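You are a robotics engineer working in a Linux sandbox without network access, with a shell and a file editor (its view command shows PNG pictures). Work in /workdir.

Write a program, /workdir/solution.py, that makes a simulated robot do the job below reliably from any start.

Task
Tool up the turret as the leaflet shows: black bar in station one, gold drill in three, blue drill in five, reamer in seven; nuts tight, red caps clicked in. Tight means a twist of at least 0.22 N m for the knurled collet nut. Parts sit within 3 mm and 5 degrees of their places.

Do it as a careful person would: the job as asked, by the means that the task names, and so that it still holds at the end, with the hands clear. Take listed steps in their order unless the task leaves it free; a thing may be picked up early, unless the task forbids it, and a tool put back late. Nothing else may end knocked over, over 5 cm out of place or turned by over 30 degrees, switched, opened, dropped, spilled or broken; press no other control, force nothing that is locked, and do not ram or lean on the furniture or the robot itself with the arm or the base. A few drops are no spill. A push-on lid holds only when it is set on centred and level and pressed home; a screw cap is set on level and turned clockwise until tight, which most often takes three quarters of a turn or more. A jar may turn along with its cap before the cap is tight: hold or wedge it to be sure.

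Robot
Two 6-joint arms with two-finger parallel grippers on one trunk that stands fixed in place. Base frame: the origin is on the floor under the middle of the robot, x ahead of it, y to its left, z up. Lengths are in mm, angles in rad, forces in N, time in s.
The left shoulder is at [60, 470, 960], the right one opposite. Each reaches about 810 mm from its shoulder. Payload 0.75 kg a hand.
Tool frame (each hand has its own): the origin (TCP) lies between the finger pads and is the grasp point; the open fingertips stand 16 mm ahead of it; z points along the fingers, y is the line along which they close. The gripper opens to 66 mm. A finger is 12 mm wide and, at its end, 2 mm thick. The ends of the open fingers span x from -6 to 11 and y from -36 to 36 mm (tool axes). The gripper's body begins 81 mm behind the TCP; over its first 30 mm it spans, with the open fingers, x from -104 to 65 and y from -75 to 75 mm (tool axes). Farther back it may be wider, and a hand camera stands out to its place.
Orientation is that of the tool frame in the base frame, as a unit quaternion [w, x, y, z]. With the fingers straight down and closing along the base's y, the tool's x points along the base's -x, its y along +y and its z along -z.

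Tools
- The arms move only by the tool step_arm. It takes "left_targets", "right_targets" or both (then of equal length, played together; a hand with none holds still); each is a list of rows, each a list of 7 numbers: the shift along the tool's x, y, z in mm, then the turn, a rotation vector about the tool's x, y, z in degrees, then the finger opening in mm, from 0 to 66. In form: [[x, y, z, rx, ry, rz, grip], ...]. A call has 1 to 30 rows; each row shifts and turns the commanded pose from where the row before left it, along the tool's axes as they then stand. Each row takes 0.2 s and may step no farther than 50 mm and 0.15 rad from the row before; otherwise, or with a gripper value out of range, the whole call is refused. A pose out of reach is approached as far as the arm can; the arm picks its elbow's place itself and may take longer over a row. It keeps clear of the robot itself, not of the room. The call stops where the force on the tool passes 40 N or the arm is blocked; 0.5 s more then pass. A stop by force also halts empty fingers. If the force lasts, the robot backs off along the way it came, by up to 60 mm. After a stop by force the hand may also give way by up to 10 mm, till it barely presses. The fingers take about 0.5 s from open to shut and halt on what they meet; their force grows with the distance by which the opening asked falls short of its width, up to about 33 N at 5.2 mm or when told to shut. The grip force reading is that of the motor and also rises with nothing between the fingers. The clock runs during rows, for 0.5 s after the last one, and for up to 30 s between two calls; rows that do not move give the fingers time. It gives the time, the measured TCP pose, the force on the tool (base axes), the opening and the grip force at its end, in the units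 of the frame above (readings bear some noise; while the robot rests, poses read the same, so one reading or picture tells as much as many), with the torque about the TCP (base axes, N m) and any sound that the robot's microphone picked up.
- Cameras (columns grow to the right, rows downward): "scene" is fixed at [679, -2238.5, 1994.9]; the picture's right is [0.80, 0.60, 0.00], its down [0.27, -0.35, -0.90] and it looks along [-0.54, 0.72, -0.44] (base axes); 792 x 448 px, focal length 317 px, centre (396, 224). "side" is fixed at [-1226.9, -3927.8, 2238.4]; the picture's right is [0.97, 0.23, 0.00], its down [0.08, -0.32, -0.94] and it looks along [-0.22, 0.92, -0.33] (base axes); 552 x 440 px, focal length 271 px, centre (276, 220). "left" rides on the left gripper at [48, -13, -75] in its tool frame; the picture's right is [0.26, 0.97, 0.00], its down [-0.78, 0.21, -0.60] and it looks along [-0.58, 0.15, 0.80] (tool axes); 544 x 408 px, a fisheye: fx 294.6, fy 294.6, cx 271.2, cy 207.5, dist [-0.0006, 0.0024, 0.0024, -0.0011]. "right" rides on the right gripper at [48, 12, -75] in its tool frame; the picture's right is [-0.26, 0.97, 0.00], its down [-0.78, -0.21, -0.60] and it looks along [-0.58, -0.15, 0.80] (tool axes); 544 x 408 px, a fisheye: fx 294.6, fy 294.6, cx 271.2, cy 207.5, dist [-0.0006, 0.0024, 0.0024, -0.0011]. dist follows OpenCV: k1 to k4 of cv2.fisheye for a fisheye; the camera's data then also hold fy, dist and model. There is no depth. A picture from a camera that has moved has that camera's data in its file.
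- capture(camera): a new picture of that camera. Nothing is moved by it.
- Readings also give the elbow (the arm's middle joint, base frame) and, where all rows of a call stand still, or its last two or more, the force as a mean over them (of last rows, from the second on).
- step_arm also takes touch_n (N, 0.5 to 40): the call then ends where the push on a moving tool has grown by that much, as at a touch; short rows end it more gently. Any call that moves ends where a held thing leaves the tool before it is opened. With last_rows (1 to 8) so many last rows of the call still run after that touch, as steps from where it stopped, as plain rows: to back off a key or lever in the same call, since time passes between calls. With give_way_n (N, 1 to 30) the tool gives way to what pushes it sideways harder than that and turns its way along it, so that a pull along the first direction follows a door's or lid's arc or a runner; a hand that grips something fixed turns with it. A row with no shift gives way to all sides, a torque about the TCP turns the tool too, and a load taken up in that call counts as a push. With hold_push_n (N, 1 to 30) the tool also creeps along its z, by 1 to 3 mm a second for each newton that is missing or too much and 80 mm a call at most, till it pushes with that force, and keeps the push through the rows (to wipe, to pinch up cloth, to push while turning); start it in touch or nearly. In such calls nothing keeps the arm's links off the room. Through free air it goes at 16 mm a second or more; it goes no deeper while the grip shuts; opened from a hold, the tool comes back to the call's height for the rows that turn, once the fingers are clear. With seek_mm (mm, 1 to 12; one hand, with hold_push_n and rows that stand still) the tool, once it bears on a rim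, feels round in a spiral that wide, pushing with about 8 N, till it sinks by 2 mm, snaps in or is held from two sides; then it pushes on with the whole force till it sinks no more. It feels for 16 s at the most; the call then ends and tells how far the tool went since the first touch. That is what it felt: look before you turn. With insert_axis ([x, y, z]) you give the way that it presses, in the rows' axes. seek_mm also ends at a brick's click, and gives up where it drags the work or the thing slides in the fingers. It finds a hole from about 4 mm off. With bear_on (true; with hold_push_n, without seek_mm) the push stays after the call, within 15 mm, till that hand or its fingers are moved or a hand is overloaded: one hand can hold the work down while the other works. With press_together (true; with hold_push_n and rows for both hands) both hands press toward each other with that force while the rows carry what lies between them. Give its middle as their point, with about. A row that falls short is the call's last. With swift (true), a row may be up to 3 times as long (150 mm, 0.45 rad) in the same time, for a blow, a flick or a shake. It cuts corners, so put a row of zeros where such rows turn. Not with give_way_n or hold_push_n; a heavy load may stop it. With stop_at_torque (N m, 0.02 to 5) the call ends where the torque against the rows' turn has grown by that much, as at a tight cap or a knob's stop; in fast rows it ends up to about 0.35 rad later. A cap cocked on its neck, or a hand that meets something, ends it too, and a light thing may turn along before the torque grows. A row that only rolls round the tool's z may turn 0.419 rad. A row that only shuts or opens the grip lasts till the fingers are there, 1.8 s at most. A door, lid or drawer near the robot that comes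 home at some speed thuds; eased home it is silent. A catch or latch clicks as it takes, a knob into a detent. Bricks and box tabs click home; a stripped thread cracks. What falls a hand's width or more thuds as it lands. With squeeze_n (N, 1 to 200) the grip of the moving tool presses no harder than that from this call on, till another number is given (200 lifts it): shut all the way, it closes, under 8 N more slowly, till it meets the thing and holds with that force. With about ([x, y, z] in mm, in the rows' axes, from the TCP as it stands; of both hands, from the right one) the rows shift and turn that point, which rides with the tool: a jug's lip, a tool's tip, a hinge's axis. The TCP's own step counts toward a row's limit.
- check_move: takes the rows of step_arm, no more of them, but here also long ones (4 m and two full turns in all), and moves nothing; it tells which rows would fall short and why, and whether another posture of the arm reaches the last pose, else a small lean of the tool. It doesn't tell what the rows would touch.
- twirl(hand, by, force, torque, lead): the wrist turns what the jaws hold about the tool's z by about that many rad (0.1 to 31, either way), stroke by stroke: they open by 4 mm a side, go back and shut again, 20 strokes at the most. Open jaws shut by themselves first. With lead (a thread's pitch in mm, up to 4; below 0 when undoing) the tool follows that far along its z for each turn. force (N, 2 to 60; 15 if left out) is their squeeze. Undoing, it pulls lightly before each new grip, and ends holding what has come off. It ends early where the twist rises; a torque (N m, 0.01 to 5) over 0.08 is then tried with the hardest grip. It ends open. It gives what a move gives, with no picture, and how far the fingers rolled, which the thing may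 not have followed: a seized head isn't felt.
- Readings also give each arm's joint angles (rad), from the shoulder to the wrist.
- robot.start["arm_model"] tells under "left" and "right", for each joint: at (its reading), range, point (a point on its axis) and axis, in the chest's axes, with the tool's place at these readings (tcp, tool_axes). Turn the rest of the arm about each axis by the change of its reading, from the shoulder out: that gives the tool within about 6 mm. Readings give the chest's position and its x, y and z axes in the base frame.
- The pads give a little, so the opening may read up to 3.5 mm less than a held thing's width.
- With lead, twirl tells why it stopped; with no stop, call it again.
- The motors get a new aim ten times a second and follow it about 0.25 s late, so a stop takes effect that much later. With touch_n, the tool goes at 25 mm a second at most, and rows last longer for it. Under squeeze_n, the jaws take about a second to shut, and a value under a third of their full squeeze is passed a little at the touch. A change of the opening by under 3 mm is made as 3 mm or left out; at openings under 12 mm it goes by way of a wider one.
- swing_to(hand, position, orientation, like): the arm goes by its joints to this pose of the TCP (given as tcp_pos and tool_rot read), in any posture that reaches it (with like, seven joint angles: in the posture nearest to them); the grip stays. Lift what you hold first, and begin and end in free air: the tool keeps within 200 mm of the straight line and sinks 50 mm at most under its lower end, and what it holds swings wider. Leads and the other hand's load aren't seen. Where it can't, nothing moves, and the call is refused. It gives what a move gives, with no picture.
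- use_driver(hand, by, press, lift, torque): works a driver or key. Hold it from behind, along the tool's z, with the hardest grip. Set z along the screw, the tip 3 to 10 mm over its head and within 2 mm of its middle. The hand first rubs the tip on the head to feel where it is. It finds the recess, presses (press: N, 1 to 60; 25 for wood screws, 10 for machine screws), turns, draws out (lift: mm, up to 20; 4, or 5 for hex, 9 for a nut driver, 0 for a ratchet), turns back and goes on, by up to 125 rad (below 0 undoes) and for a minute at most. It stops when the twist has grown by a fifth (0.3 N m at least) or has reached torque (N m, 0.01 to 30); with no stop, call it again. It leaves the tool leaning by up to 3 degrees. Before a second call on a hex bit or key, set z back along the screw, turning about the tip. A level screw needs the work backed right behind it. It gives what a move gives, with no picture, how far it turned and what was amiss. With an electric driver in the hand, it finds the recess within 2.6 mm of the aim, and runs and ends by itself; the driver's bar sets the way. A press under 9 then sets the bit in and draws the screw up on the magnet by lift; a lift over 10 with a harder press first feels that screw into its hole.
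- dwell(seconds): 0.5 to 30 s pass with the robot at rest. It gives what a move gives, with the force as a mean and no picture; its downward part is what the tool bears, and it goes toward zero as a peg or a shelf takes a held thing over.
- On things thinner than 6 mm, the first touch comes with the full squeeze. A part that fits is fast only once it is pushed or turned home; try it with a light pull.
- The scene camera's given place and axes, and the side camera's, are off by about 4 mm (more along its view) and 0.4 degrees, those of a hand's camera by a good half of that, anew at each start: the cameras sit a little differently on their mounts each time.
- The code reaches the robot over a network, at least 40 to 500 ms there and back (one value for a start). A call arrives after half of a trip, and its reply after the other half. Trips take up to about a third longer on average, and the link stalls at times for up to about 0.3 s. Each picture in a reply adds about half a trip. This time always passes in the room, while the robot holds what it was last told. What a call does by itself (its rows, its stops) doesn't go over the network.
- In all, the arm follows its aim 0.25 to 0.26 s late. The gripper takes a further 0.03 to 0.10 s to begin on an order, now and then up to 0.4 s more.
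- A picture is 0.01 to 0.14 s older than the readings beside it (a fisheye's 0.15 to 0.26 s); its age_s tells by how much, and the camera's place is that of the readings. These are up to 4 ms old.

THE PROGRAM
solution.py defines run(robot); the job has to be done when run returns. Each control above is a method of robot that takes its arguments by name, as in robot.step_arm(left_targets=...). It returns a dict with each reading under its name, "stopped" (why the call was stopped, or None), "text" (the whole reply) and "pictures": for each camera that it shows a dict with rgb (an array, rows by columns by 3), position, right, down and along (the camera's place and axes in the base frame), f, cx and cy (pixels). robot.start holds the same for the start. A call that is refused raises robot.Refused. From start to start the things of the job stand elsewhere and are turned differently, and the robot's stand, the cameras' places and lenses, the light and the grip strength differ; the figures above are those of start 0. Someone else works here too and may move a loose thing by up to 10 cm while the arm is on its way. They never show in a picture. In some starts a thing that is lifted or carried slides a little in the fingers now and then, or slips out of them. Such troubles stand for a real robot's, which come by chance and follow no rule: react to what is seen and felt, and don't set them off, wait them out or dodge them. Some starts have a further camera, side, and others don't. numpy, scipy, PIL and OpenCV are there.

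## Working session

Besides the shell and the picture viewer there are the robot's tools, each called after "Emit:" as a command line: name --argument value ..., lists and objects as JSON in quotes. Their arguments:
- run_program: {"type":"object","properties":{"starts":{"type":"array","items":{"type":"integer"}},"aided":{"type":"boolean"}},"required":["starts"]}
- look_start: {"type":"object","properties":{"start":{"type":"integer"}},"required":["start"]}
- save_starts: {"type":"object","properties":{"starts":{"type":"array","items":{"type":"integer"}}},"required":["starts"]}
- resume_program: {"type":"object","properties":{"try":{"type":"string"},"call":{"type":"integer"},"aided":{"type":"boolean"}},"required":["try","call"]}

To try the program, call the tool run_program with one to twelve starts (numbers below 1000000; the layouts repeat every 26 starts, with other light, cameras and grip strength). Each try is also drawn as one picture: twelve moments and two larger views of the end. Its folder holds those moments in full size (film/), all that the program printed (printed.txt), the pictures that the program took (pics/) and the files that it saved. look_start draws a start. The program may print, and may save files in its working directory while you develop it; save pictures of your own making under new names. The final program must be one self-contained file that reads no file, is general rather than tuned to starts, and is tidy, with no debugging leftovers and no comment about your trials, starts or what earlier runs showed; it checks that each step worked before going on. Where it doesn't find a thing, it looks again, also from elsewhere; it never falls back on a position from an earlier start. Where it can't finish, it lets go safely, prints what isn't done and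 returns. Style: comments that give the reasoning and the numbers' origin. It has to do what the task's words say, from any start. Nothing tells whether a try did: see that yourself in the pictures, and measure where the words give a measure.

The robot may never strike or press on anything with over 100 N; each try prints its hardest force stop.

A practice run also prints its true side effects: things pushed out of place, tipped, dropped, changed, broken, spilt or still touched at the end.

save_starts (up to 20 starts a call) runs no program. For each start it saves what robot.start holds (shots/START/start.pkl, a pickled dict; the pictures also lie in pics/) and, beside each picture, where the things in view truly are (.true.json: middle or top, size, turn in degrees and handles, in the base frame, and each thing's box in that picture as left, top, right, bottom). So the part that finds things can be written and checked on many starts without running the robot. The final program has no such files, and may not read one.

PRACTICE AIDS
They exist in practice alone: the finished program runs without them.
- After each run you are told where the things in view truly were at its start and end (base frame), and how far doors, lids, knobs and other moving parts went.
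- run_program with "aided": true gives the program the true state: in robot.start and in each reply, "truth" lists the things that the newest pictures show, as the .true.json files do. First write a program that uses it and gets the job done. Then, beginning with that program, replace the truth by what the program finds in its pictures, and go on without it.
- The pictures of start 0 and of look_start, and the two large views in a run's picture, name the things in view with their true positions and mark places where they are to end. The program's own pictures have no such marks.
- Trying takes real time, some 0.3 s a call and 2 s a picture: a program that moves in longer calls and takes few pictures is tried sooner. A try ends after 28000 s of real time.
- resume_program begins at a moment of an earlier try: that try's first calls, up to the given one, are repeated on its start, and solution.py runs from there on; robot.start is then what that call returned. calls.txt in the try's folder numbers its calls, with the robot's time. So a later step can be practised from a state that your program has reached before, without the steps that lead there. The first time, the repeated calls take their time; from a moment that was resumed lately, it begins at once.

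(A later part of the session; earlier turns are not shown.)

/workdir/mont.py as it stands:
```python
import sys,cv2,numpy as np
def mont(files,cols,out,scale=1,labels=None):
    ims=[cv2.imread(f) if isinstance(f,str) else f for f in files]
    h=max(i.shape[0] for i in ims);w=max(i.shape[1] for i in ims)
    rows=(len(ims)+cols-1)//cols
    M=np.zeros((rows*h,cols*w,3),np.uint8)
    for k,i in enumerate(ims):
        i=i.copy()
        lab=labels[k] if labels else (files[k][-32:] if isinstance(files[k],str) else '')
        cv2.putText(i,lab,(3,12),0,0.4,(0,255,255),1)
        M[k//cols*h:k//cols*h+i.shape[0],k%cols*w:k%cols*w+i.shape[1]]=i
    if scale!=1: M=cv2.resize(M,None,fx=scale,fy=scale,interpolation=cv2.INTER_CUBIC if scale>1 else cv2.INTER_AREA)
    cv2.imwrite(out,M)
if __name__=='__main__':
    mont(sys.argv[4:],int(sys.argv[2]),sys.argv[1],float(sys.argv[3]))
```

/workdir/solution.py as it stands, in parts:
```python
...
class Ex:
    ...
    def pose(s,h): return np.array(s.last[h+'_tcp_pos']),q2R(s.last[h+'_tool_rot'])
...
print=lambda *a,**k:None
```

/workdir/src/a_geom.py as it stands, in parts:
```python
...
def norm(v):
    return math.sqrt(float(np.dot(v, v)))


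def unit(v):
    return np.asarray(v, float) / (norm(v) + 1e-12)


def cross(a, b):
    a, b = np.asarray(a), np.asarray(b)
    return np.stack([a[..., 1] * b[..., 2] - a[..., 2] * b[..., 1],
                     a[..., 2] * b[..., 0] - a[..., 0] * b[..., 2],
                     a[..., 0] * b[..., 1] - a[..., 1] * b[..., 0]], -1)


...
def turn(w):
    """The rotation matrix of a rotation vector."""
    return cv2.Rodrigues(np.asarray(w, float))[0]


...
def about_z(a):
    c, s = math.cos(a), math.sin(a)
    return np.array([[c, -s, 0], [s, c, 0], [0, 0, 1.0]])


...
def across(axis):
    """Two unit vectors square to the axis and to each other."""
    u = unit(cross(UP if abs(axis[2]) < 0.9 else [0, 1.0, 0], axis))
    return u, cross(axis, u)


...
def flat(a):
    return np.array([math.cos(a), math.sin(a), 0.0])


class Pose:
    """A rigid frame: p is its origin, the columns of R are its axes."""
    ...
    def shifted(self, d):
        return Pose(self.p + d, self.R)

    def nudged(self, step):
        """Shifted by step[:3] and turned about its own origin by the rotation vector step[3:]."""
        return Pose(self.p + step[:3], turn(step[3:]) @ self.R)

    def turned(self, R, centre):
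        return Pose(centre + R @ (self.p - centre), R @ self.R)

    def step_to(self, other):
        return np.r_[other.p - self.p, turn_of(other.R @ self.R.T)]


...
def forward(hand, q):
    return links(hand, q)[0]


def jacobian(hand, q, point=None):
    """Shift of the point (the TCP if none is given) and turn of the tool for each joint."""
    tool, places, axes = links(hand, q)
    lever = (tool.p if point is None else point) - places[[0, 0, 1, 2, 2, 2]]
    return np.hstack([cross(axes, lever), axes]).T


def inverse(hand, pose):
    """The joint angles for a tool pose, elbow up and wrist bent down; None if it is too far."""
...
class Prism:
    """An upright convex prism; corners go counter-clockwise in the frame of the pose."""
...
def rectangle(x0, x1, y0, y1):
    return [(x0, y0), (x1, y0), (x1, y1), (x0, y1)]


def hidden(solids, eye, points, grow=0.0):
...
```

```bash
cd /workdir; cat > src/b_vision.py <<'E'


# ------------------------------------------------------------------------------------ camera
class Lens:
    """OpenCV's fisheye model, in the camera's own axes (right, down, along)."""

    def __init__(self, picture):
        self.f = np.array([picture["f"], picture.get("fy", picture["f"])], float)
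        self.c = np.array([picture["cx"], picture["cy"]], float)
        self.k = [float(k) for k in picture["dist"]]
        self.height, self.width = picture["rgb"].shape[:2]

    def _stretch(self, theta):
        t, k = theta * theta, self.k
        return 1 + t * (k[0] + t * (k[1] + t * (k[2] + t * k[3])))

    def project(self, points):
        r = np.hypot(points[..., 0], points[..., 1]) + 1e-9
        theta = np.arctan2(r, points[..., 2])
        scale = theta * self._stretch(np.minimum(theta, 1.3)) / r
        return points[..., :2] * scale[..., None] * self.f + self.c

    def rays(self, pixels):
        d = (np.asarray(pixels, float) - self.c) / self.f
        bent = np.hypot(d[..., 0], d[..., 1]) + 1e-9
        theta = bent / self._stretch(bent / self._stretch(bent))
        return np.concatenate([d * (np.sin(theta) / bent)[..., None], np.cos(theta)[..., None]], -1)


def sample(image, pixels, how=cv2.INTER_LINEAR):
    """The image's values at an array of pixel places; 0 outside it."""
    places = np.ascontiguousarray(pixels, np.float32).reshape(-1, 2)
    count = len(places)
    padded = np.zeros((count // 1024 + 1, 1024, 2), np.float32)
    padded.reshape(-1, 2)[:count] = np.clip(places, -1e4, 1e4)
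    values = cv2.remap(image, padded, None, how).reshape(padded.size // 2, -1)[:count]
    return values.reshape(pixels.shape[:-1] + image.shape[2:])


# One finger as two convex pieces, the blade and the knuckle, in tool axes with y counted outward
# from the jaw. Triangulated from the hand cameras' pictures, with the opening as the base line.
FINGER_PIECES = [
    np.array([(0, 0, 15), (9.5, 0, 15), (0, 1.5, 15), (9.5, 1.5, 15), (-22, 7, -58), (-22, 20, -58),
              (18, 5.5, -44), (18, 20, -44), (13.5, 11, -14), (18, 7, -75), (-14, 7, -75)], float),
    np.array([(x, y, z) for y in (6, 23) for x, z in
              ((17, -44), (23, -47), (27, -52), (27.5, -57), (25, -62), (22, -80), (0, -80), (0, -50))], float)]
# Edges of a finger that stand out against what lies behind: its end and the back of its blade.
FINGER_EDGES = [(np.array([1.0, 0.0, 14.5]), np.array([8.5, 0.0, 15.0])),
                (np.array([-0.6, 0.3, 12.0]), np.array([-17.3, 5.3, -37.0]))]


def finger_points(points, side, opening):
    return (points + [0, opening / 2, 0]) * [1, side, 1]


class View:
    """A hand camera's picture, with the camera's true pose as well as it is known."""

    def __init__(self, hand, picture, q, opening):
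        self.hand, self.q, self.opening = hand, q, opening
        self.lens = Lens(picture)
        self.rgb = np.ascontiguousarray(picture["rgb"][..., :3], np.uint8)
        self.camera = self.tool = self.free = None
        self.doubt = np.eye(6)  # covariance of the camera's pose
        self.anchored = False

    @property
    def image(self):
        return smoothed(self)

    def place(self, camera, mount):
        self.camera, self.tool = camera, camera @ mount.inv()

    def mask_fingers(self, mount, margin=4):
        """Marks as free the pixels that show neither a finger nor the lens's dark rim."""
        lens = self.lens
        free = np.zeros((lens.height, lens.width), np.uint8)
        cv2.circle(free, (round(lens.c[0]), round(lens.c[1])), round(1.04 * lens.f[0]), 1, -1)
        share = np.linspace(0, 1, 7)[:, None, None, None]
        for side in (-1, 1):
            for piece in FINGER_PIECES:
                corners = mount.inv()(finger_points(piece, side, self.opening))
                # Straight edges bow in a fisheye, so points along them go into the outline too.
                cloud = (corners[:, None] * share + corners[None] * (1 - share)).reshape(-1, 3)
                cv2.fillConvexPoly(free, cv2.convexHull(np.round(lens.project(cloud)).astype(np.int32)), 0)
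        disc = cv2.getStructuringElement(cv2.MORPH_ELLIPSE, (2 * margin + 1, 2 * margin + 1))
        self.free = cv2.erode(free, disc, borderValue=0)

    def project(self, points, camera=None):
        camera = camera or self.camera
        return self.lens.project((np.asarray(points, float) - camera.p) @ camera.R)

    def shows(self, points):
        return sample(self.free, self.project(points), cv2.INTER_NEAREST) > 0

    def on_level(self, pixels, z):
        rays = self.lens.rays(pixels) @ self.camera.R.T
        return self.camera.p + rays * ((z - self.camera.p[2]) / np.minimum(rays[..., 2], -1e-3))[..., None]


@lru_cache(maxsize=24)
def smoothed(view):
    """The picture without its grain. The root curve keeps edges between dark things in play."""
    return cv2.GaussianBlur(np.float32(255 * (np.arange(256) / 255) ** 0.75)[view.rgb], (0, 0), 0.7)


# ------------------------------------------------------------------------------ edge fitting
class Edges:
    """Points on a model's edges.

    way is the edge's direction; side leads from the edge into the darker surface, and is zero
    where either side may be the darker one.
    """

    def __init__(self, points, way, side=None):
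        self.points, self.way = np.asarray(points, float), np.asarray(way, float)
        self.side = np.zeros_like(self.points) if side is None else np.asarray(side, float)

    def __len__(self):
        return len(self.points)

    def __getitem__(self, keep):
        return Edges(self.points[keep], self.way[keep], self.side[keep])

    def moved(self, pose):
        return Edges(pose(self.points), self.way @ pose.R.T, self.side @ pose.R.T)

    @staticmethod
    def joined(many):
        return Edges(*(np.vstack([np.zeros((0, 3))] + [getattr(e, name) for e in many])
                       for name in ("points", "way", "side")))

    @staticmethod
    def line(a, b, spacing, side=(0, 0, 0)):
        a, b = np.asarray(a, float), np.asarray(b, float)
        n = max(2, round(norm(b - a) / spacing))
        share = (np.arange(n)[:, None] + 0.5) / n
        return Edges(a + share * (b - a), np.tile(unit(b - a), (n, 1)), np.tile(side, (n, 1)))

    @staticmethod
    def circle(centre, radius, count, dark_inside=0, axis=UP):
        u, v = across(axis)
        a = np.arange(count)[:, None] * 2 * math.pi / count
        out = np.cos(a) * u + np.sin(a) * v
        return Edges(centre + radius * out, np.cos(a) * v - np.sin(a) * u, -dark_inside * out)


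def edge_frames(view, camera, edges):
    """Each point's pixel, the edge's normal there, and the shift along that normal for each mm."""
    pixels = view.project(edges.points, camera)
    slope = (view.project(edges.points[:, None] + 0.05 * np.eye(3), camera) - pixels[:, None]) / 0.05
    way = np.einsum("nk,nkd->nd", edges.way, slope)
    way /= np.linalg.norm(way, axis=1)[:, None] + 1e-9
    normal = np.c_[-way[:, 1], way[:, 0]]
    return pixels, normal, np.einsum("nkd,nd->nk", slope, normal)


def find_edges(view, camera, edges, reach, masked=True):
    """Looks across each model edge for the picture's edge, up to reach pixels each way.

    Returns its offset in pixels, a weight from 0 to 1, the pixels for each mm that the point
    moves, and whether the point could be looked at.
    """
    pixels, normal, gain = edge_frames(view, camera, edges)
    steps = np.arange(-math.ceil(reach) - 2, math.ceil(reach) + 3, dtype=float)
    places = pixels[:, None] + steps[:, None] * normal[:, None]
    along = np.c_[normal[:, 1], -normal[:, 0]][:, None]
    profile = sum(sample(view.image, places + k * along) for k in (-1.0, 0.0, 1.0)) / 3
    change = (profile[:, 2:] - profile[:, :-2]) / 2
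    strength = np.sqrt((change ** 2).mean(2))
    darker = np.sign((edges.side * gain).sum(1))[:, None]
    strength = np.where(darker * change.mean(2) > 0, 0, strength)
    free = view.free if masked else np.ones_like(view.free)
    clear = sample(free, places[:, 1:-1], cv2.INTER_NEAREST) > 0
    before, middle, after = strength[:, :-2], strength[:, 1:-1], strength[:, 2:]
    peak = (middle >= before) & (middle > after) & clear[:, 1:-1]
    # The root keeps a strong stray edge from outbidding the near one.
    merit = np.where(peak, np.sqrt(middle) * np.exp(-0.5 * (steps[2:-2] / (0.7 * reach)) ** 2), 0)
    rows, best = np.arange(len(pixels)), merit.argmax(1)
    a, b, c = before[rows, best], middle[rows, best], after[rows, best]
    offset = steps[2:-2][best] + np.clip(0.5 * (a - c) / np.minimum(a - 2 * b + c, -1e-6), -0.5, 0.5)
    seen = clear[:, clear.shape[1] // 2]
    # Grain gives slopes of up to 1.5 levels a pixel; from 7.5 on an edge counts in full.
    weight = np.clip((b - 1.5) / 6, 0, 1) * (merit[rows, best] > 0) * seen
    return offset, weight, gain, seen


EDGE_NOISE = 1.0  # pixels; more than one point's scatter, as neighbours share their errors


def robust_step(rows, offset, weight, scale, prior, prior_step):
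    """Least squares for rows @ step = offset with a prior, far points counting less and less.

    Returns the step, and the information matrix and vector that the edges alone give.
    """
    step = np.zeros(rows.shape[1])
    for width in (2 * scale, scale, scale):
        w = weight / (1 + ((offset - rows @ step) / width) ** 2) ** 2 / EDGE_NOISE ** 2
        information, vector = (rows.T * w) @ rows, (rows.T * w) @ offset
        step = np.linalg.solve(information + prior, vector + prior @ prior_step)
    return step, information, vector


def agreement(offset, weight, seen):
    """The share of the points in view that lie on an edge of the picture."""
    return float((np.minimum(2 * weight, 1) * np.exp(-0.5 * (offset / 0.9) ** 2)).sum() / max(seen.sum(), 1))


def fit_camera(view, camera, doubt, edges, reaches, start=None, masked=True):
    """Moves the camera till the edges fall on those of its picture.

    Returns the pose, the edges' information about it, their agreement and how many were in view.
    """
    prior, fitted = np.linalg.inv(doubt), start or camera
    for reach in reaches:
        offset, weight, gain, seen = find_edges(view, fitted, edges, reach, masked)
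        rows = -np.hstack([gain, cross(edges.points - fitted.p, gain)])
        step, information, vector = robust_step(rows, offset, weight, 0.4 * reach, prior, fitted.step_to(camera))
        fitted = fitted.nudged(step)
    pull = vector - information @ step
    return fitted, (information, pull), agreement(offset - rows @ step, weight, seen), int(seen.sum())
E
cat > src/c_bench.py <<'E'


# ------------------------------------------------------------------------------- the fixtures
# Measured from calibrated hand camera pictures, in the bench's frame: its origin is on the table
# under the turret's middle, and station one lies towards -x.
TURRET_TOP, TURRET_APOTHEM, STATION_CIRCLE, STATION_RADIUS = 60.0, 116.5, 83.0, 10.5
HUB_RADIUS, HUB_TOP = 33.0, 64.0
OCTAGON = [TURRET_APOTHEM / math.cos(math.pi / 8) * flat((k + 0.5) * math.pi / 4)[:2] for k in range(8)]
# name: outline, top, holes, their radius
RACKS = {
    "holder rack": (rectangle(-45.5, 116.5, 165, 327), 40.0,
                    [(x, y) for x in (-5, 76) for y in (205.5, 286.5)], 11.3),
    "small rack": (rectangle(-136, -12, -413, -165), 20.0,
                   [(x, y) for x in (-43, -105) for y in (-196, -258, -320, -382)], 11.3),
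    "tool rack": (rectangle(32, 87, -385, -165), 32.0, [], 0.0)}
TOOL_SLOTS = [np.array([59.5, y, 5.0]) for y in (-192.5, -247.5, -302.5, -357.5)]


def station(number):
    """The middle of a station's mouth; they count counter-clockwise from the front."""
    return TURRET_TOP * UP - STATION_CIRCLE * flat((number - 1) * math.pi / 4)


def fixture_solids(bench):
    return [Prism("turret", bench, OCTAGON, 0, TURRET_TOP),
            Prism("turret base", bench, rectangle(-100, 100, -100, 100), 0, 10),
            Rod("hub", bench(UP * TURRET_TOP), UP, HUB_TOP - TURRET_TOP, HUB_RADIUS)
            ] + [Prism(name, bench, rack[0], 0, rack[1]) for name, rack in RACKS.items()]


def outline(corners, z, bright_inside):
    lines = []
    for a, b in zip(corners, np.roll(corners, -1, 0)):
        way = unit([*(b - np.asarray(a)), 0])
        lines.append(Edges.line([*a, z] + 3 * way, [*b, z] - 3 * way, 6, bright_inside * cross(way, UP)))
    return Edges.joined(lines)


@lru_cache(maxsize=None)
def fixture_edges(filled):
    """The fixtures' sharp edges, without the mouths of the stations that are filled."""
    edges = [outline(OCTAGON, TURRET_TOP, 0), Edges.circle(UP * HUB_TOP, HUB_RADIUS, 36, 1)]
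    edges += [Edges.circle(station(n), STATION_RADIUS, 18, 1) for n in range(1, 9) if n not in filled]
    for corners, top, holes, radius in RACKS.values():
        edges.append(outline(corners, top, 1))
        edges += [Edges.circle(np.array([*hole, top]), radius, 12, 1) for hole in holes]
    return Edges.joined(edges)


def visible_fixture_edges(view, bench, filled, solids):
    edges = fixture_edges(tuple(sorted(filled))).moved(bench)
    eye = view.camera.p
    # The hub's near rim lies between two dark faces; only its far half is an edge of the picture.
    on_hub = np.abs(edges.points[:, 2] - bench.p[2] - HUB_TOP) < 0.5
    edges = edges[~(on_hub & (((eye - edges.points) * edges.side).sum(1) < 0))]
    edges = edges[view.shows(edges.points)]
    lifted = edges.points + 0.6 * UP
    return edges[~hidden(fixture_solids(bench), eye, lifted) & ~hidden(solids, eye, lifted, 2.0)]


def find_turret(view, top):
    """Looks for the ring of black station mouths, as it would lie on the level z = top.

    Returns the pixels of the mouths, their station numbers and the ring's middle; or None.
    """
    size = 1.5
    xs, ys = np.arange(150, 850, size), np.arange(-450, 450, size)
    grid = np.stack([*np.meshgrid(xs, ys, indexing="ij"), np.full((len(xs), len(ys)), top)], -1)
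    pixels = view.project(grid)
    grey = sample(view.image, pixels).max(-1)
    free = sample(view.free, pixels, cv2.INTER_NEAREST)
    # Closing with a disc wider than a mouth gives the brightness of the steel round it.
    around = cv2.morphologyEx(grey, cv2.MORPH_CLOSE, cv2.getStructuringElement(cv2.MORPH_ELLIPSE, (23, 23)))
    _, _, boxes, centres = cv2.connectedComponentsWithStats(((grey < 0.6 * around) & (free > 0)).astype(np.uint8))
    area = boxes[:, 4] * size ** 2 / (math.pi * STATION_RADIUS ** 2)
    fill, aspect = boxes[:, 4] / np.maximum(boxes[:, 2] * boxes[:, 3], 1), boxes[:, 2] / np.maximum(boxes[:, 3], 1)
    keep = (area > 0.5) & (area < 1.7) & (fill > 0.65) & (aspect > 0.65) & (aspect < 1.55)
    spots = np.c_[xs[0] + centres[keep, 1] * size, ys[0] + centres[keep, 0] * size] @ [1, 1j]
    ring = np.array([station(n)[:2] @ [1, 1j] for n in range(1, 9)])
    best = None
    for a in spots:
        for b in spots:
            for n in range(8):
                # Two spots taken as the next but one stations fix the ring's size and turn. The
                # camera's pose is some degrees off as yet, so both may be off too.
                scale = (b - a) / (ring[(n + 2) % 8] - ring[n])
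                if not 0.85 < abs(scale) < 1.18 or abs(np.angle(scale)) > math.pi / 8:
                    continue
                middle = a - scale * ring[n]
                gaps = np.abs(middle + scale * ring[:, None] - spots)
                hit = gaps.min(1) < 9
                merit = hit.sum() - gaps.min(1)[hit].mean() / 9
                if hit.sum() >= 5 and (best is None or merit > best[0]):
                    best = merit, spots[gaps.argmin(1)[hit]], np.flatnonzero(hit) + 1, middle
    if best is None:
        return None
    _, found, numbers, middle = best
    points = np.c_[found.real, found.imag, np.full(len(found), top)]
    return view.project(points), numbers, np.array([middle.real, middle.imag, top])


# -------------------------------------------------------------------------------- calibration
def spread(mm, degrees):
    return np.r_[np.broadcast_to(mm, 3), np.broadcast_to(degrees, 3) * DEG]


class Calibration:
    """Where hands, cameras and bench truly are, from every picture that shows the fixtures.

    The readings come from the motors. What they are off by is, to about 0.1 degrees and 0.3 mm,
    a fixed angle at each joint. Each arm thus has 18 unknowns: six joint offsets, the camera's
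    place on its mount and the arm's on the trunk. The bench has four: its place and its turn.
    """

    ARM_DOUBT = np.r_[np.array([1.5, 1.0, 1.0, 4.0, 3.0, 4.0]) * DEG, spread([2, 2, 3], 0.3), spread(2.0, 0.3)]
    BENCH_DOUBT = np.array([500, 500, 30, 0.3])
    PICTURE_DOUBT = np.diag(spread(0.5, 0.12) ** 2)  # play in the joints, steps of their encoders

    def __init__(self, mounts):
        self.given_mounts = mounts
        self.guess = np.zeros(40)
        self.x = np.zeros(40)
        self.prior = np.diag(np.r_[self.ARM_DOUBT, self.ARM_DOUBT, self.BENCH_DOUBT] ** -2.0)
        self.doubt = np.linalg.inv(self.prior)
        self.sightings = []
        self.mount_sightings = []

    def arm(self, hand):
        return self.x[18 * HANDS.index(hand):][:18]

    @property
    def bench(self):
        return Pose(self.x[36:39], about_z(self.x[39]))

    def put_bench(self, origin):
        self.x[36:39] = self.guess[36:39] = origin

    def mount(self, hand):
        return self.given_mounts[hand].nudged(self.arm(hand)[6:12])

    def trunk(self, hand):
        error = self.arm(hand)[12:]
        return Pose(error[:3]) @ Pose(np.zeros(3)).turned(turn(error[3:]), SHOULDER[hand])

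    def tool(self, hand, q):
        """The tool's true pose at these joint readings."""
        return self.trunk(hand) @ forward(hand, q + self.arm(hand)[:6])

    def camera(self, hand, q):
        """The camera's true pose, and how it moves against the bench with each unknown."""
        tool, mount, trunk = self.tool(hand, q), self.mount(hand), self.trunk(hand)
        camera = tool @ mount
        J = np.zeros((6, 40))
        own = J[:, 18 * HANDS.index(hand):][:, :18]
        own[:, :6] = jacobian(hand, q + self.arm(hand)[:6], trunk.inv()(camera.p))
        own[:3, 6:9] = own[3:, 9:12] = tool.R
        own[:, 12:] = np.eye(6)
        own[:3, 15:] = cross(np.eye(3), camera.p - SHOULDER[hand]).T
        J[:3, 36:39] = -np.eye(3)
        J[:, 39] = -np.r_[cross(UP, camera.p - self.x[36:39]), UP]
        return camera, J

    def predict(self, hand, q):
        camera, J = self.camera(hand, q)
        return camera, J @ self.doubt @ J.T + self.PICTURE_DOUBT

    def add(self, hand, q, camera, information, pull):
        """Takes in a camera pose that was fitted to the fixtures."""
        # Without its prior the fit would have ended here; a picture's own errors cap its weight.
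        camera = camera.nudged(np.linalg.solve(information + np.diag(spread(30, 6) ** -2), pull))
        information = information @ np.linalg.inv(np.eye(6) + self.PICTURE_DOUBT @ information)
        self.sightings.append((hand, q, self.bench.inv() @ camera, information))
        # The first pictures were taken from all over; of the later ones the newest are enough.
        del self.sightings[40:-60]
        self.solve(4 if len(self.sightings) < 8 else 1)

    def add_mount(self, hand, mount, information):
        """Takes in a place of the camera that was fitted to the fingers."""
        floor = np.diag(spread(0.4, 0.3) ** 2)
        information = information @ np.linalg.inv(np.eye(6) + floor @ information)
        self.mount_sightings.append((hand, mount, information))
        self.solve(1)

    def solve(self, rounds):
        for _ in range(rounds):
            A, b = self.prior.copy(), self.prior @ (self.guess - self.x)
            bench = self.bench
            for hand, q, seen, information in self.sightings:
                camera, J = self.camera(hand, q)
                miss = camera.step_to(bench @ seen)
                # A picture that was fitted wrongly must not drag the others along.
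                weight = 1.0 if len(self.sightings) < 8 else 1 / (1 + miss @ information @ miss / 25)
                A += weight * J.T @ information @ J
                b += weight * J.T @ information @ miss
            for hand, mount, information in self.mount_sightings:
                at = slice(18 * HANDS.index(hand) + 6, 18 * HANDS.index(hand) + 12)
                A[at, at] += information
                b[at] += information @ self.mount(hand).step_to(mount)
            self.doubt = np.linalg.inv(A)
            self.x = self.x + self.doubt @ b

    def joints(self, hand, tool):
        """The joint readings at which the tool truly has this pose; None if it is too far."""
        q = inverse(hand, self.trunk(hand).inv() @ tool)
        return None if q is None else q - self.arm(hand)[:6]
E
cat > build.py <<'E'
import glob,sys
def source(extra=()):
    return ''.join(open(f).read() for f in sorted(glob.glob('/workdir/src/*.py'))+list(extra))
if __name__=='__main__':
    open('/workdir/solution.py','w').write(source(sys.argv[1:]))
E
cat > dev.py <<'E'
import glob,pickle,sys,time,json
for f in sorted(glob.glob('/workdir/src/*.py')): exec(compile(open(f).read(),f,'exec'))
from mont import mont
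np.set_printoptions(precision=2,suppress=True,linewidth=200)
def given(p): return Pose(p['position'],Rotation.from_matrix(np.array([p['right'],p['down'],p['along']]).T).as_matrix())
def mounts_of(S): return {h:forward(h,np.array(S['arm_model'][h]['at'])[REAL_JOINTS]).inv()@given(S['pictures'][h]) for h in HANDS}
def load(run):
    L=pickle.load(open(f'runs/{run}/log.pkl','rb'));S=L[0][2];M=mounts_of(S);V=[]
    for n,k,r in L:
        for h,p in r['pictures'].items():
            if h in HANDS:
                q=np.array(r[h+'_joint angles'])[REAL_JOINTS]
                v=View(h,p,q,r[h+'_gripper_width']);v.given=given(p);v.reply=r;V.append(v)
    return S,M,V
def draw(v,E=None,cam=None,s=1.8,gamma=1,mask=False,col=(0,255,0)):
    im=cv2.resize((255*(v.rgb[...,::-1]/255)**gamma).astype(np.uint8),None,fx=s,fy=s,interpolation=cv2.INTER_CUBIC)
    if mask:
        m=cv2.resize(v.free*255,im.shape[1::-1]);im[cv2.Canny(m,50,100)>0]=(0,0,255)
    if E is not None: dots(im,v,E.points,cam,s,col)
    return im
def dots(im,v,X,cam=None,s=1.8,col=(0,255,0)):
    for u in (v.project(X,cam)+.5)*s-.5:
        if np.abs(u).max()<5000: cv2.circle(im,(int(round(u[0]*8)),int(round(u[1]*8))),6,col,-1,cv2.LINE_AA,3)
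E
python3 - <<'E'
from dev import *
S,M,V=load('008_start0')
print([np.round(forward(v.hand,v.q).step_to(v.given@M[v.hand].inv())*[1,1,1,57,57,57],2) for v in V[:4]])
ims=[]
for i in (3,7,11,2,6,8):
    v=V[i];E=Edges.joined([Edges.line(finger_points(a,s,v.opening),finger_points(b,s,v.opening),2,[0.3*(k*2-1)+.0,0,0] if False else (0,0,0)) for s in (-1,1) for k,(a,b) in enumerate(FINGER_EDGES)])
    m=M[v.hand].shifted({'right':(-.9,-1.1,-.7),'left':(-1.5,1.2,-1.7)}[v.hand]);v.mask_fingers(m,0)
    ims.append(draw(v,E,m,1.2,0.55,True))
mont(ims,3,'v/a.png',1,list('abcdef'))
E
```

```text
[array([-0.29,  0.47,  0.56,  0.1 , -0.06,  0.04]), array([-0.24, -0.15, -0.23,  0.  ,  0.04, -0.02]), array([-1.4 , -0.14,  0.37,  0.05, -0.02, -0.03]), array([-1.38,  0.12,  0.74,  0.07,  0.05,  0.03])]
```

View /workdir/v/a.png

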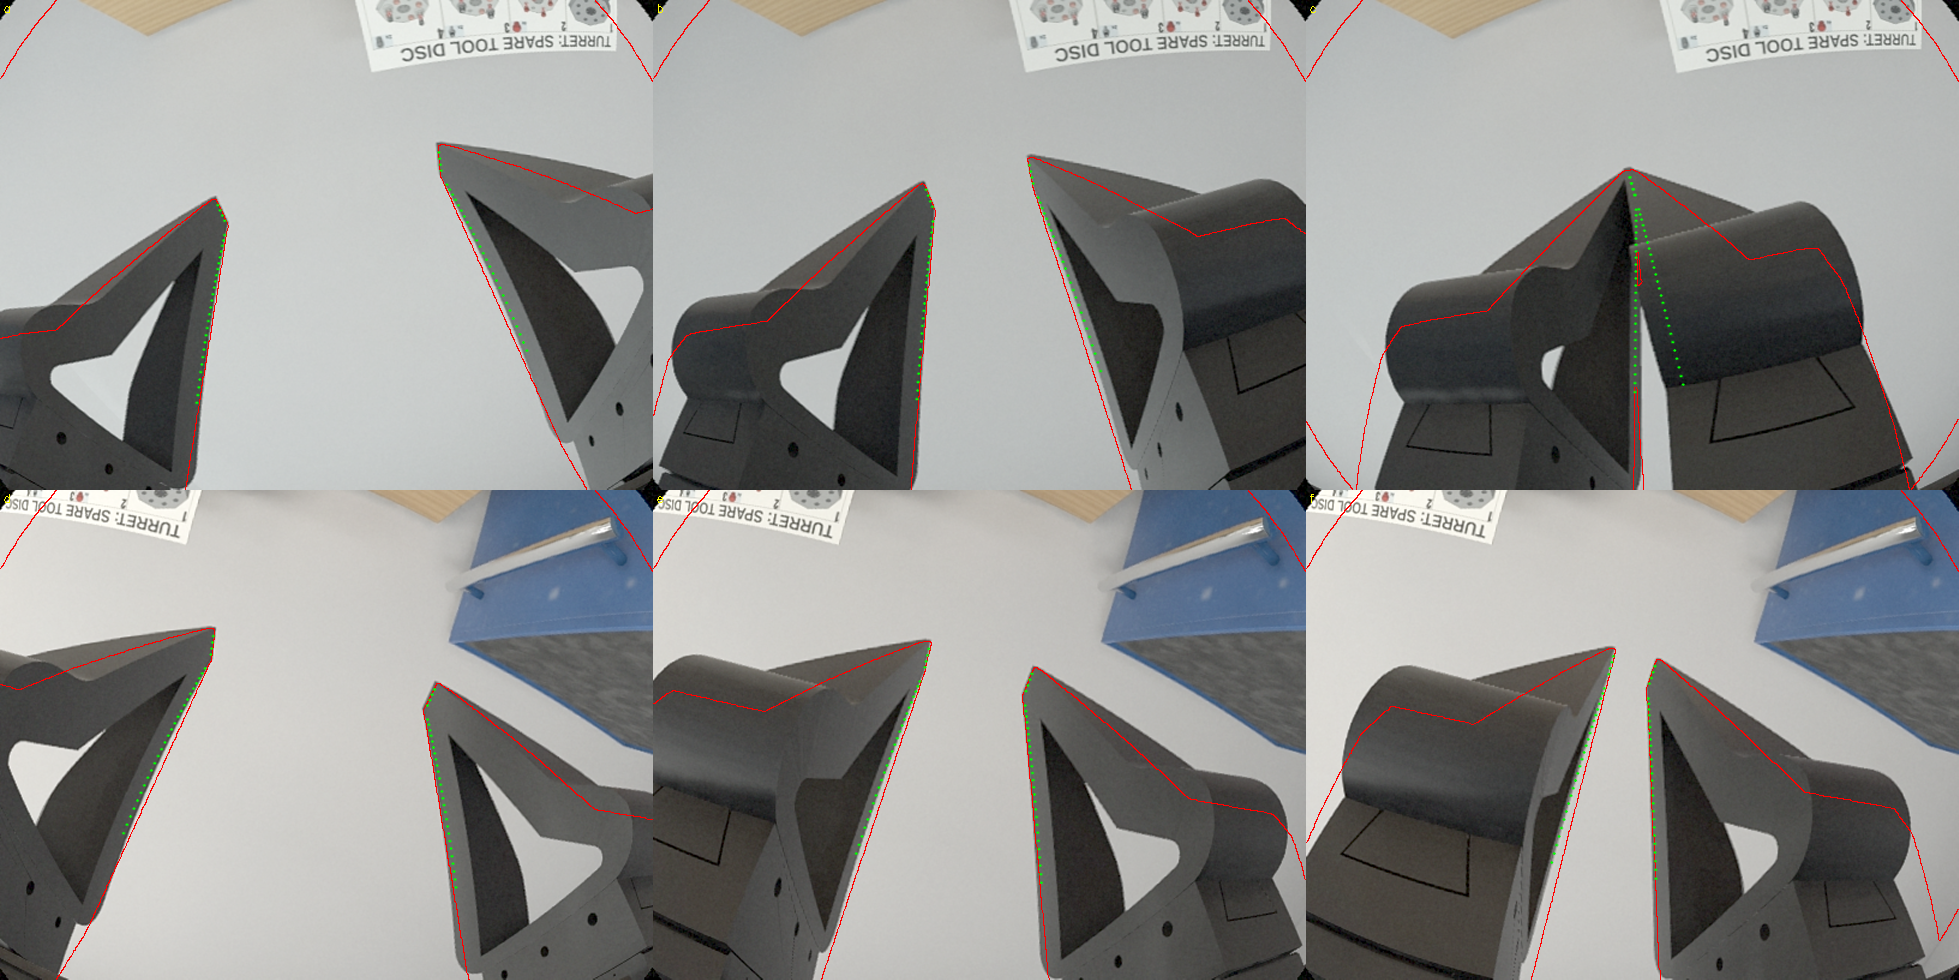

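```bash
cd /workdir && ls -la && ls src runs && wc -l src/*.py *.py && cat src/a_geom.py
```

```text
total 76952
drwxr-xr-x  8 agent agent     4096 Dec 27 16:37 .
drwxr-xr-x 22 root  root      4096 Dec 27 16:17 ..
-rw-r--r--  1 agent agent     3244 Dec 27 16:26 base.py
-rw-r--r--  1 agent agent      223 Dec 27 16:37 build.py
-rw-r--r--  1 agent agent     1885 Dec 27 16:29 cam.py
-rw-r--r--  1 agent agent     1360 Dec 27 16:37 dev.py
-rw-r--r--  1 agent agent     1085 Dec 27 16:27 ex1.py
-rw-r--r--  1 agent agent      274 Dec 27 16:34 ex2.py
-rw-r--r--  1 agent agent     2549 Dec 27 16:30 fit0.py
-rw-r--r--  1 agent agent      785 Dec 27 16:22 mont.py
-rw-r--r--  1 agent agent     1872 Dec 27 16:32 mos.py
drwxr-xr-x  2 agent agent     4096 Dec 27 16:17 pics
-rw-r--r--  1 agent agent 78714526 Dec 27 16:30 pnp0.pkl
-rw-r--r--  1 agent agent     2174 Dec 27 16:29 pnp0.py
drwxr-xr-x 12 agent agent     4096 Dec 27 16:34 runs
drwxr-xr-x 28 agent agent     4096 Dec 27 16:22 shots
-rw-r--r--  1 agent agent     3518 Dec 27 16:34 solution.py
drwxr-xr-x  2 agent agent     4096 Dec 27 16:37 src
drwxr-xr-x  3 agent agent     4096 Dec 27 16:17 start0
-rw-r--r--  1 agent agent      511 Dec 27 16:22 tab.py
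drwxr-xr-x  2 agent agent     4096 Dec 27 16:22 v
runs:
002_start1
004_start0
005_start0
006_start0
007_start0
007_start3
007_start8
008_start0
008_start3
008_start8

src:
a_geom.py
b_vision.py
c_bench.py
  254 src/a_geom.py
  221 src/b_vision.py
  205 src/c_bench.py
   64 base.py
    5 build.py
   39 cam.py
   23 dev.py
   23 ex1.py
   10 ex2.py
   45 fit0.py
   15 mont.py
   33 mos.py
   44 pnp0.py
   74 solution.py
   10 tab.py
 1065 total
import math
from functools import lru_cache

import cv2
import numpy as np
from scipy.spatial.transform import Rotation

# Lengths are in mm and angles in rad, in the robot's base frame, unless a name says otherwise.
HANDS = ("left", "right")
OTHER = {"left": "right", "right": "left"}
UP = np.array([0.0, 0.0, 1.0])
DEG = math.pi / 180


# ---------------------------------------------------------------------------------- geometry
def norm(v):
    return math.sqrt(float(np.dot(v, v)))


def unit(v):
    return np.asarray(v, float) / (norm(v) + 1e-12)


def cross(a, b):
    a, b = np.asarray(a), np.asarray(b)
    return np.stack([a[..., 1] * b[..., 2] - a[..., 2] * b[..., 1],
                     a[..., 2] * b[..., 0] - a[..., 0] * b[..., 2],
                     a[..., 0] * b[..., 1] - a[..., 1] * b[..., 0]], -1)


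def wrap(a):
    return (a + math.pi) % (2 * math.pi) - math.pi


def angle_between(a, b):
    return math.atan2(norm(cross(a, b)), float(np.dot(a, b)))


def turn(w):
    """The rotation matrix of a rotation vector."""
    return cv2.Rodrigues(np.asarray(w, float))[0]


def turn_of(R):
    return Rotation.from_matrix(R).as_rotvec()


def turn_onto(a, b):
    """The least rotation that takes direction a to direction b."""
    axis = cross(a, b)
    return turn((unit(axis) if norm(axis) > 1e-9 else across(a)[0]) * angle_between(a, b))


def about_z(a):
    c, s = math.cos(a), math.sin(a)
    return np.array([[c, -s, 0], [s, c, 0], [0, 0, 1.0]])


def about_y(a):
    c, s = math.cos(a), math.sin(a)
    return np.array([[c, 0, s], [0, 1.0, 0], [-s, 0, c]])


def across(axis):
    """Two unit vectors square to the axis and to each other."""
    u = unit(cross(UP if abs(axis[2]) < 0.9 else [0, 1.0, 0], axis))
    return u, cross(axis, u)


def heading(v):
    return math.atan2(v[1], v[0])


def flat(a):
    return np.array([math.cos(a), math.sin(a), 0.0])


class Pose:
    """A rigid frame: p is its origin, the columns of R are its axes."""

    def __init__(self, p, R=None):
        self.p = np.array(p, float)
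        self.R = np.eye(3) if R is None else R

    def __matmul__(self, other):
        return Pose(self.p + self.R @ other.p, self.R @ other.R)

    def __call__(self, points):
        return np.asarray(points, float) @ self.R.T + self.p

    def inv(self):
        return Pose(-self.R.T @ self.p, self.R.T)

    def shifted(self, d):
        return Pose(self.p + d, self.R)

    def nudged(self, step):
        """Shifted by step[:3] and turned about its own origin by the rotation vector step[3:]."""
        return Pose(self.p + step[:3], turn(step[3:]) @ self.R)

    def turned(self, R, centre):
        return Pose(centre + R @ (self.p - centre), R @ self.R)

    def step_to(self, other):
        return np.r_[other.p - self.p, turn_of(other.R @ self.R.T)]


def aimed(towards, lean):
    """Tool axes with the fingers down, leaning so that they point towards that heading.

    The fingers close level. With a lean above 0 the camera is under the hand.
    """
    return about_z(towards) @ about_y(-lean) @ np.diag([-1.0, 1.0, -1.0])


# -------------------------------------------------------------------------------- kinematics
# The links of robot.start["arm_model"], folded back to zero joint angles: a shoulder, an offset
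# elbow and a wrist whose three axes meet. The arms are mirror images, hence the sign.
UPPER_ARM = np.array([59.6, 0.0, 300.0])
FOREARM, WRIST_TO_TCP = 300.0, 199.7
MIRROR = {"left": -1, "right": 1}
SHOULDER = {"left": np.array([60.0, 470.0, 960.0]), "right": np.array([60.0, -470.0, 960.0])}
REAL_JOINTS = [0, 1, 3, 4, 5, 6]  # the third of the seven readings is no joint
# The joints' ranges less a reserve; the elbow and the wrist are also kept from going straight,
# where small moves of the tool need large ones of the joints.
JOINT_LOW = np.array([-1.9, -1.7, 0.40, -2.9, 0.20, -2.97])
JOINT_HIGH = np.array([1.9, 1.18, 2.95, 2.9, 2.14, 2.97])


def links(hand, q):
    """The tool's pose, the joints' places (shoulder, elbow, wrist) and their six axes."""
    s = MIRROR[hand]
    R1 = about_z(s * q[0])
    R2 = R1 @ about_y(q[1])
    R3 = R2 @ about_y(q[2])
    R4 = R3 @ about_z(s * q[3])
    R6 = R4 @ about_y(q[4]) @ about_z(s * q[5])
    elbow = SHOULDER[hand] + R2 @ UPPER_ARM
    wrist = elbow + R3[:, 2] * FOREARM
    axes = np.array([s * UP, R1[:, 1], R1[:, 1], s * R3[:, 2], R4[:, 1], s * R6[:, 2]])
    return Pose(wrist + R6[:, 2] * WRIST_TO_TCP, R6), np.array([SHOULDER[hand], elbow, wrist]), axes


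def forward(hand, q):
    return links(hand, q)[0]


def jacobian(hand, q, point=None):
    """Shift of the point (the TCP if none is given) and turn of the tool for each joint."""
    tool, places, axes = links(hand, q)
    lever = (tool.p if point is None else point) - places[[0, 0, 1, 2, 2, 2]]
    return np.hstack([cross(axes, lever), axes]).T


def inverse(hand, pose):
    """The joint angles for a tool pose, elbow up and wrist bent down; None if it is too far."""
    s = MIRROR[hand]
    w = pose.p - pose.R[:, 2] * WRIST_TO_TCP - SHOULDER[hand]
    upper, offset = norm(UPPER_ARM), math.atan2(UPPER_ARM[0], UPPER_ARM[2])
    c = (w @ w - upper ** 2 - FOREARM ** 2) / (2 * upper * FOREARM)
    if abs(c) > 1:
        return None
    bend = math.acos(c)
    swing = heading(w)
    lift = (math.atan2(math.hypot(w[0], w[1]), w[2]) - offset
            - math.atan2(FOREARM * math.sin(bend), upper + FOREARM * c))
    M = (about_z(swing) @ about_y(lift + bend + offset)).T @ pose.R
    return np.array([s * swing, lift, bend + offset, s * math.atan2(M[1, 2], M[0, 2]),
                     math.acos(max(-1.0, min(1.0, M[2, 2]))), s * math.atan2(M[2, 1], -M[2, 0])])


def joint_room(q):
    """How far the nearest joint is from the end of its usable range; below 0 outside it."""
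    return -1.0 if q is None else float(min((q - JOINT_LOW).min(), (JOINT_HIGH - q).min()))


# ------------------------------------------------------------------------------------ solids
class Prism:
    """An upright convex prism; corners go counter-clockwise in the frame of the pose."""

    def __init__(self, name, pose, corners, low, high):
        self.name, self.pose, self.low, self.high = name, pose, low, high
        self.corners = np.asarray(corners, float)
        sides = np.roll(self.corners, -1, 0) - self.corners
        out = np.c_[sides[:, 1], -sides[:, 0], np.zeros(len(sides))]
        out /= np.linalg.norm(out, axis=1)[:, None]
        self.normals = np.vstack([out, UP, -UP]) @ pose.R.T
        self.offsets = np.r_[(out[:, :2] * self.corners).sum(1), high, -low] + self.normals @ pose.p
        middle = self.corners.mean(0)
        self.centre = pose([*middle, (low + high) / 2])
        self.reach = math.hypot(np.linalg.norm(self.corners - middle, axis=1).max(), (high - low) / 2)

    def distance(self, points):
        d = points @ self.normals.T - self.offsets
        side, top = d[..., :-2].max(-1), d[..., -2:].max(-1)
        return np.where((side > 0) & (top > 0), np.hypot(side, top), np.maximum(side, top))

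    def hides(self, eye, points, grow=0.0):
        """Whether the line from the eye to each point passes through the solid."""
        gap = self.offsets + grow - self.normals @ eye
        rate = (points - eye) @ self.normals.T
        t = gap / np.where(np.abs(rate) < 1e-9, 1e-9, rate)
        enter = np.where(rate < 0, t, 0).max(-1)
        leave = np.where(rate >= 0, t, 1).min(-1)
        return np.maximum(enter, 0) < np.minimum(leave, 1)


class Rod:
    """A cylinder from the foot along the axis."""

    def __init__(self, name, foot, axis, length, radius):
        self.name, self.foot, self.axis, self.length, self.radius = name, foot, axis, length, radius
        self.centre = foot + axis * length / 2
        self.reach = math.hypot(radius, length / 2)

    def distance(self, points):
        d = points - self.centre
        along = d @ self.axis
        side = np.sqrt(np.maximum((d * d).sum(-1) - along ** 2, 0)) - self.radius
        end = np.abs(along) - self.length / 2
        return np.where((side > 0) & (end > 0), np.hypot(side, end), np.maximum(side, end))

    def hides(self, eye, points, grow=0.0):
        e, d = eye - self.centre, points - eye
        e_along, d_along = e @ self.axis, d @ self.axis
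        d_along = np.where(np.abs(d_along) < 1e-9, 1e-9, d_along)
        a = np.maximum((d * d).sum(-1) - d_along ** 2, 1e-9)
        b = d @ e - d_along * e_along
        disc = b * b - a * (e @ e - e_along ** 2 - (self.radius + grow) ** 2)
        root = np.sqrt(np.maximum(disc, 0))
        half = self.length / 2 + grow
        t1, t2 = (-half - e_along) / d_along, (half - e_along) / d_along
        enter = np.maximum(np.maximum((-b - root) / a, np.minimum(t1, t2)), 0)
        leave = np.minimum(np.minimum((-b + root) / a, np.maximum(t1, t2)), 1)
        return (disc > 0) & (enter < leave)


def rectangle(x0, x1, y0, y1):
    return [(x0, y0), (x1, y0), (x1, y1), (x0, y1)]


def hidden(solids, eye, points, grow=0.0):
    out = np.zeros(points.shape[:-1], bool)
    if out.size == 0:
        return out
    cloud = points.reshape(-1, 3)
    middle = cloud.mean(0)
    spread = np.sqrt(((cloud - middle) ** 2).sum(1).max())
    sight = middle - eye
    for solid in solids:
        t = min(1.0, max(0.0, (solid.centre - eye) @ sight / (sight @ sight)))
        if norm(eye + t * sight - solid.centre) < solid.reach + spread + 2 * abs(grow):
            out |= solid.hides(eye, points, grow)
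    return out
```

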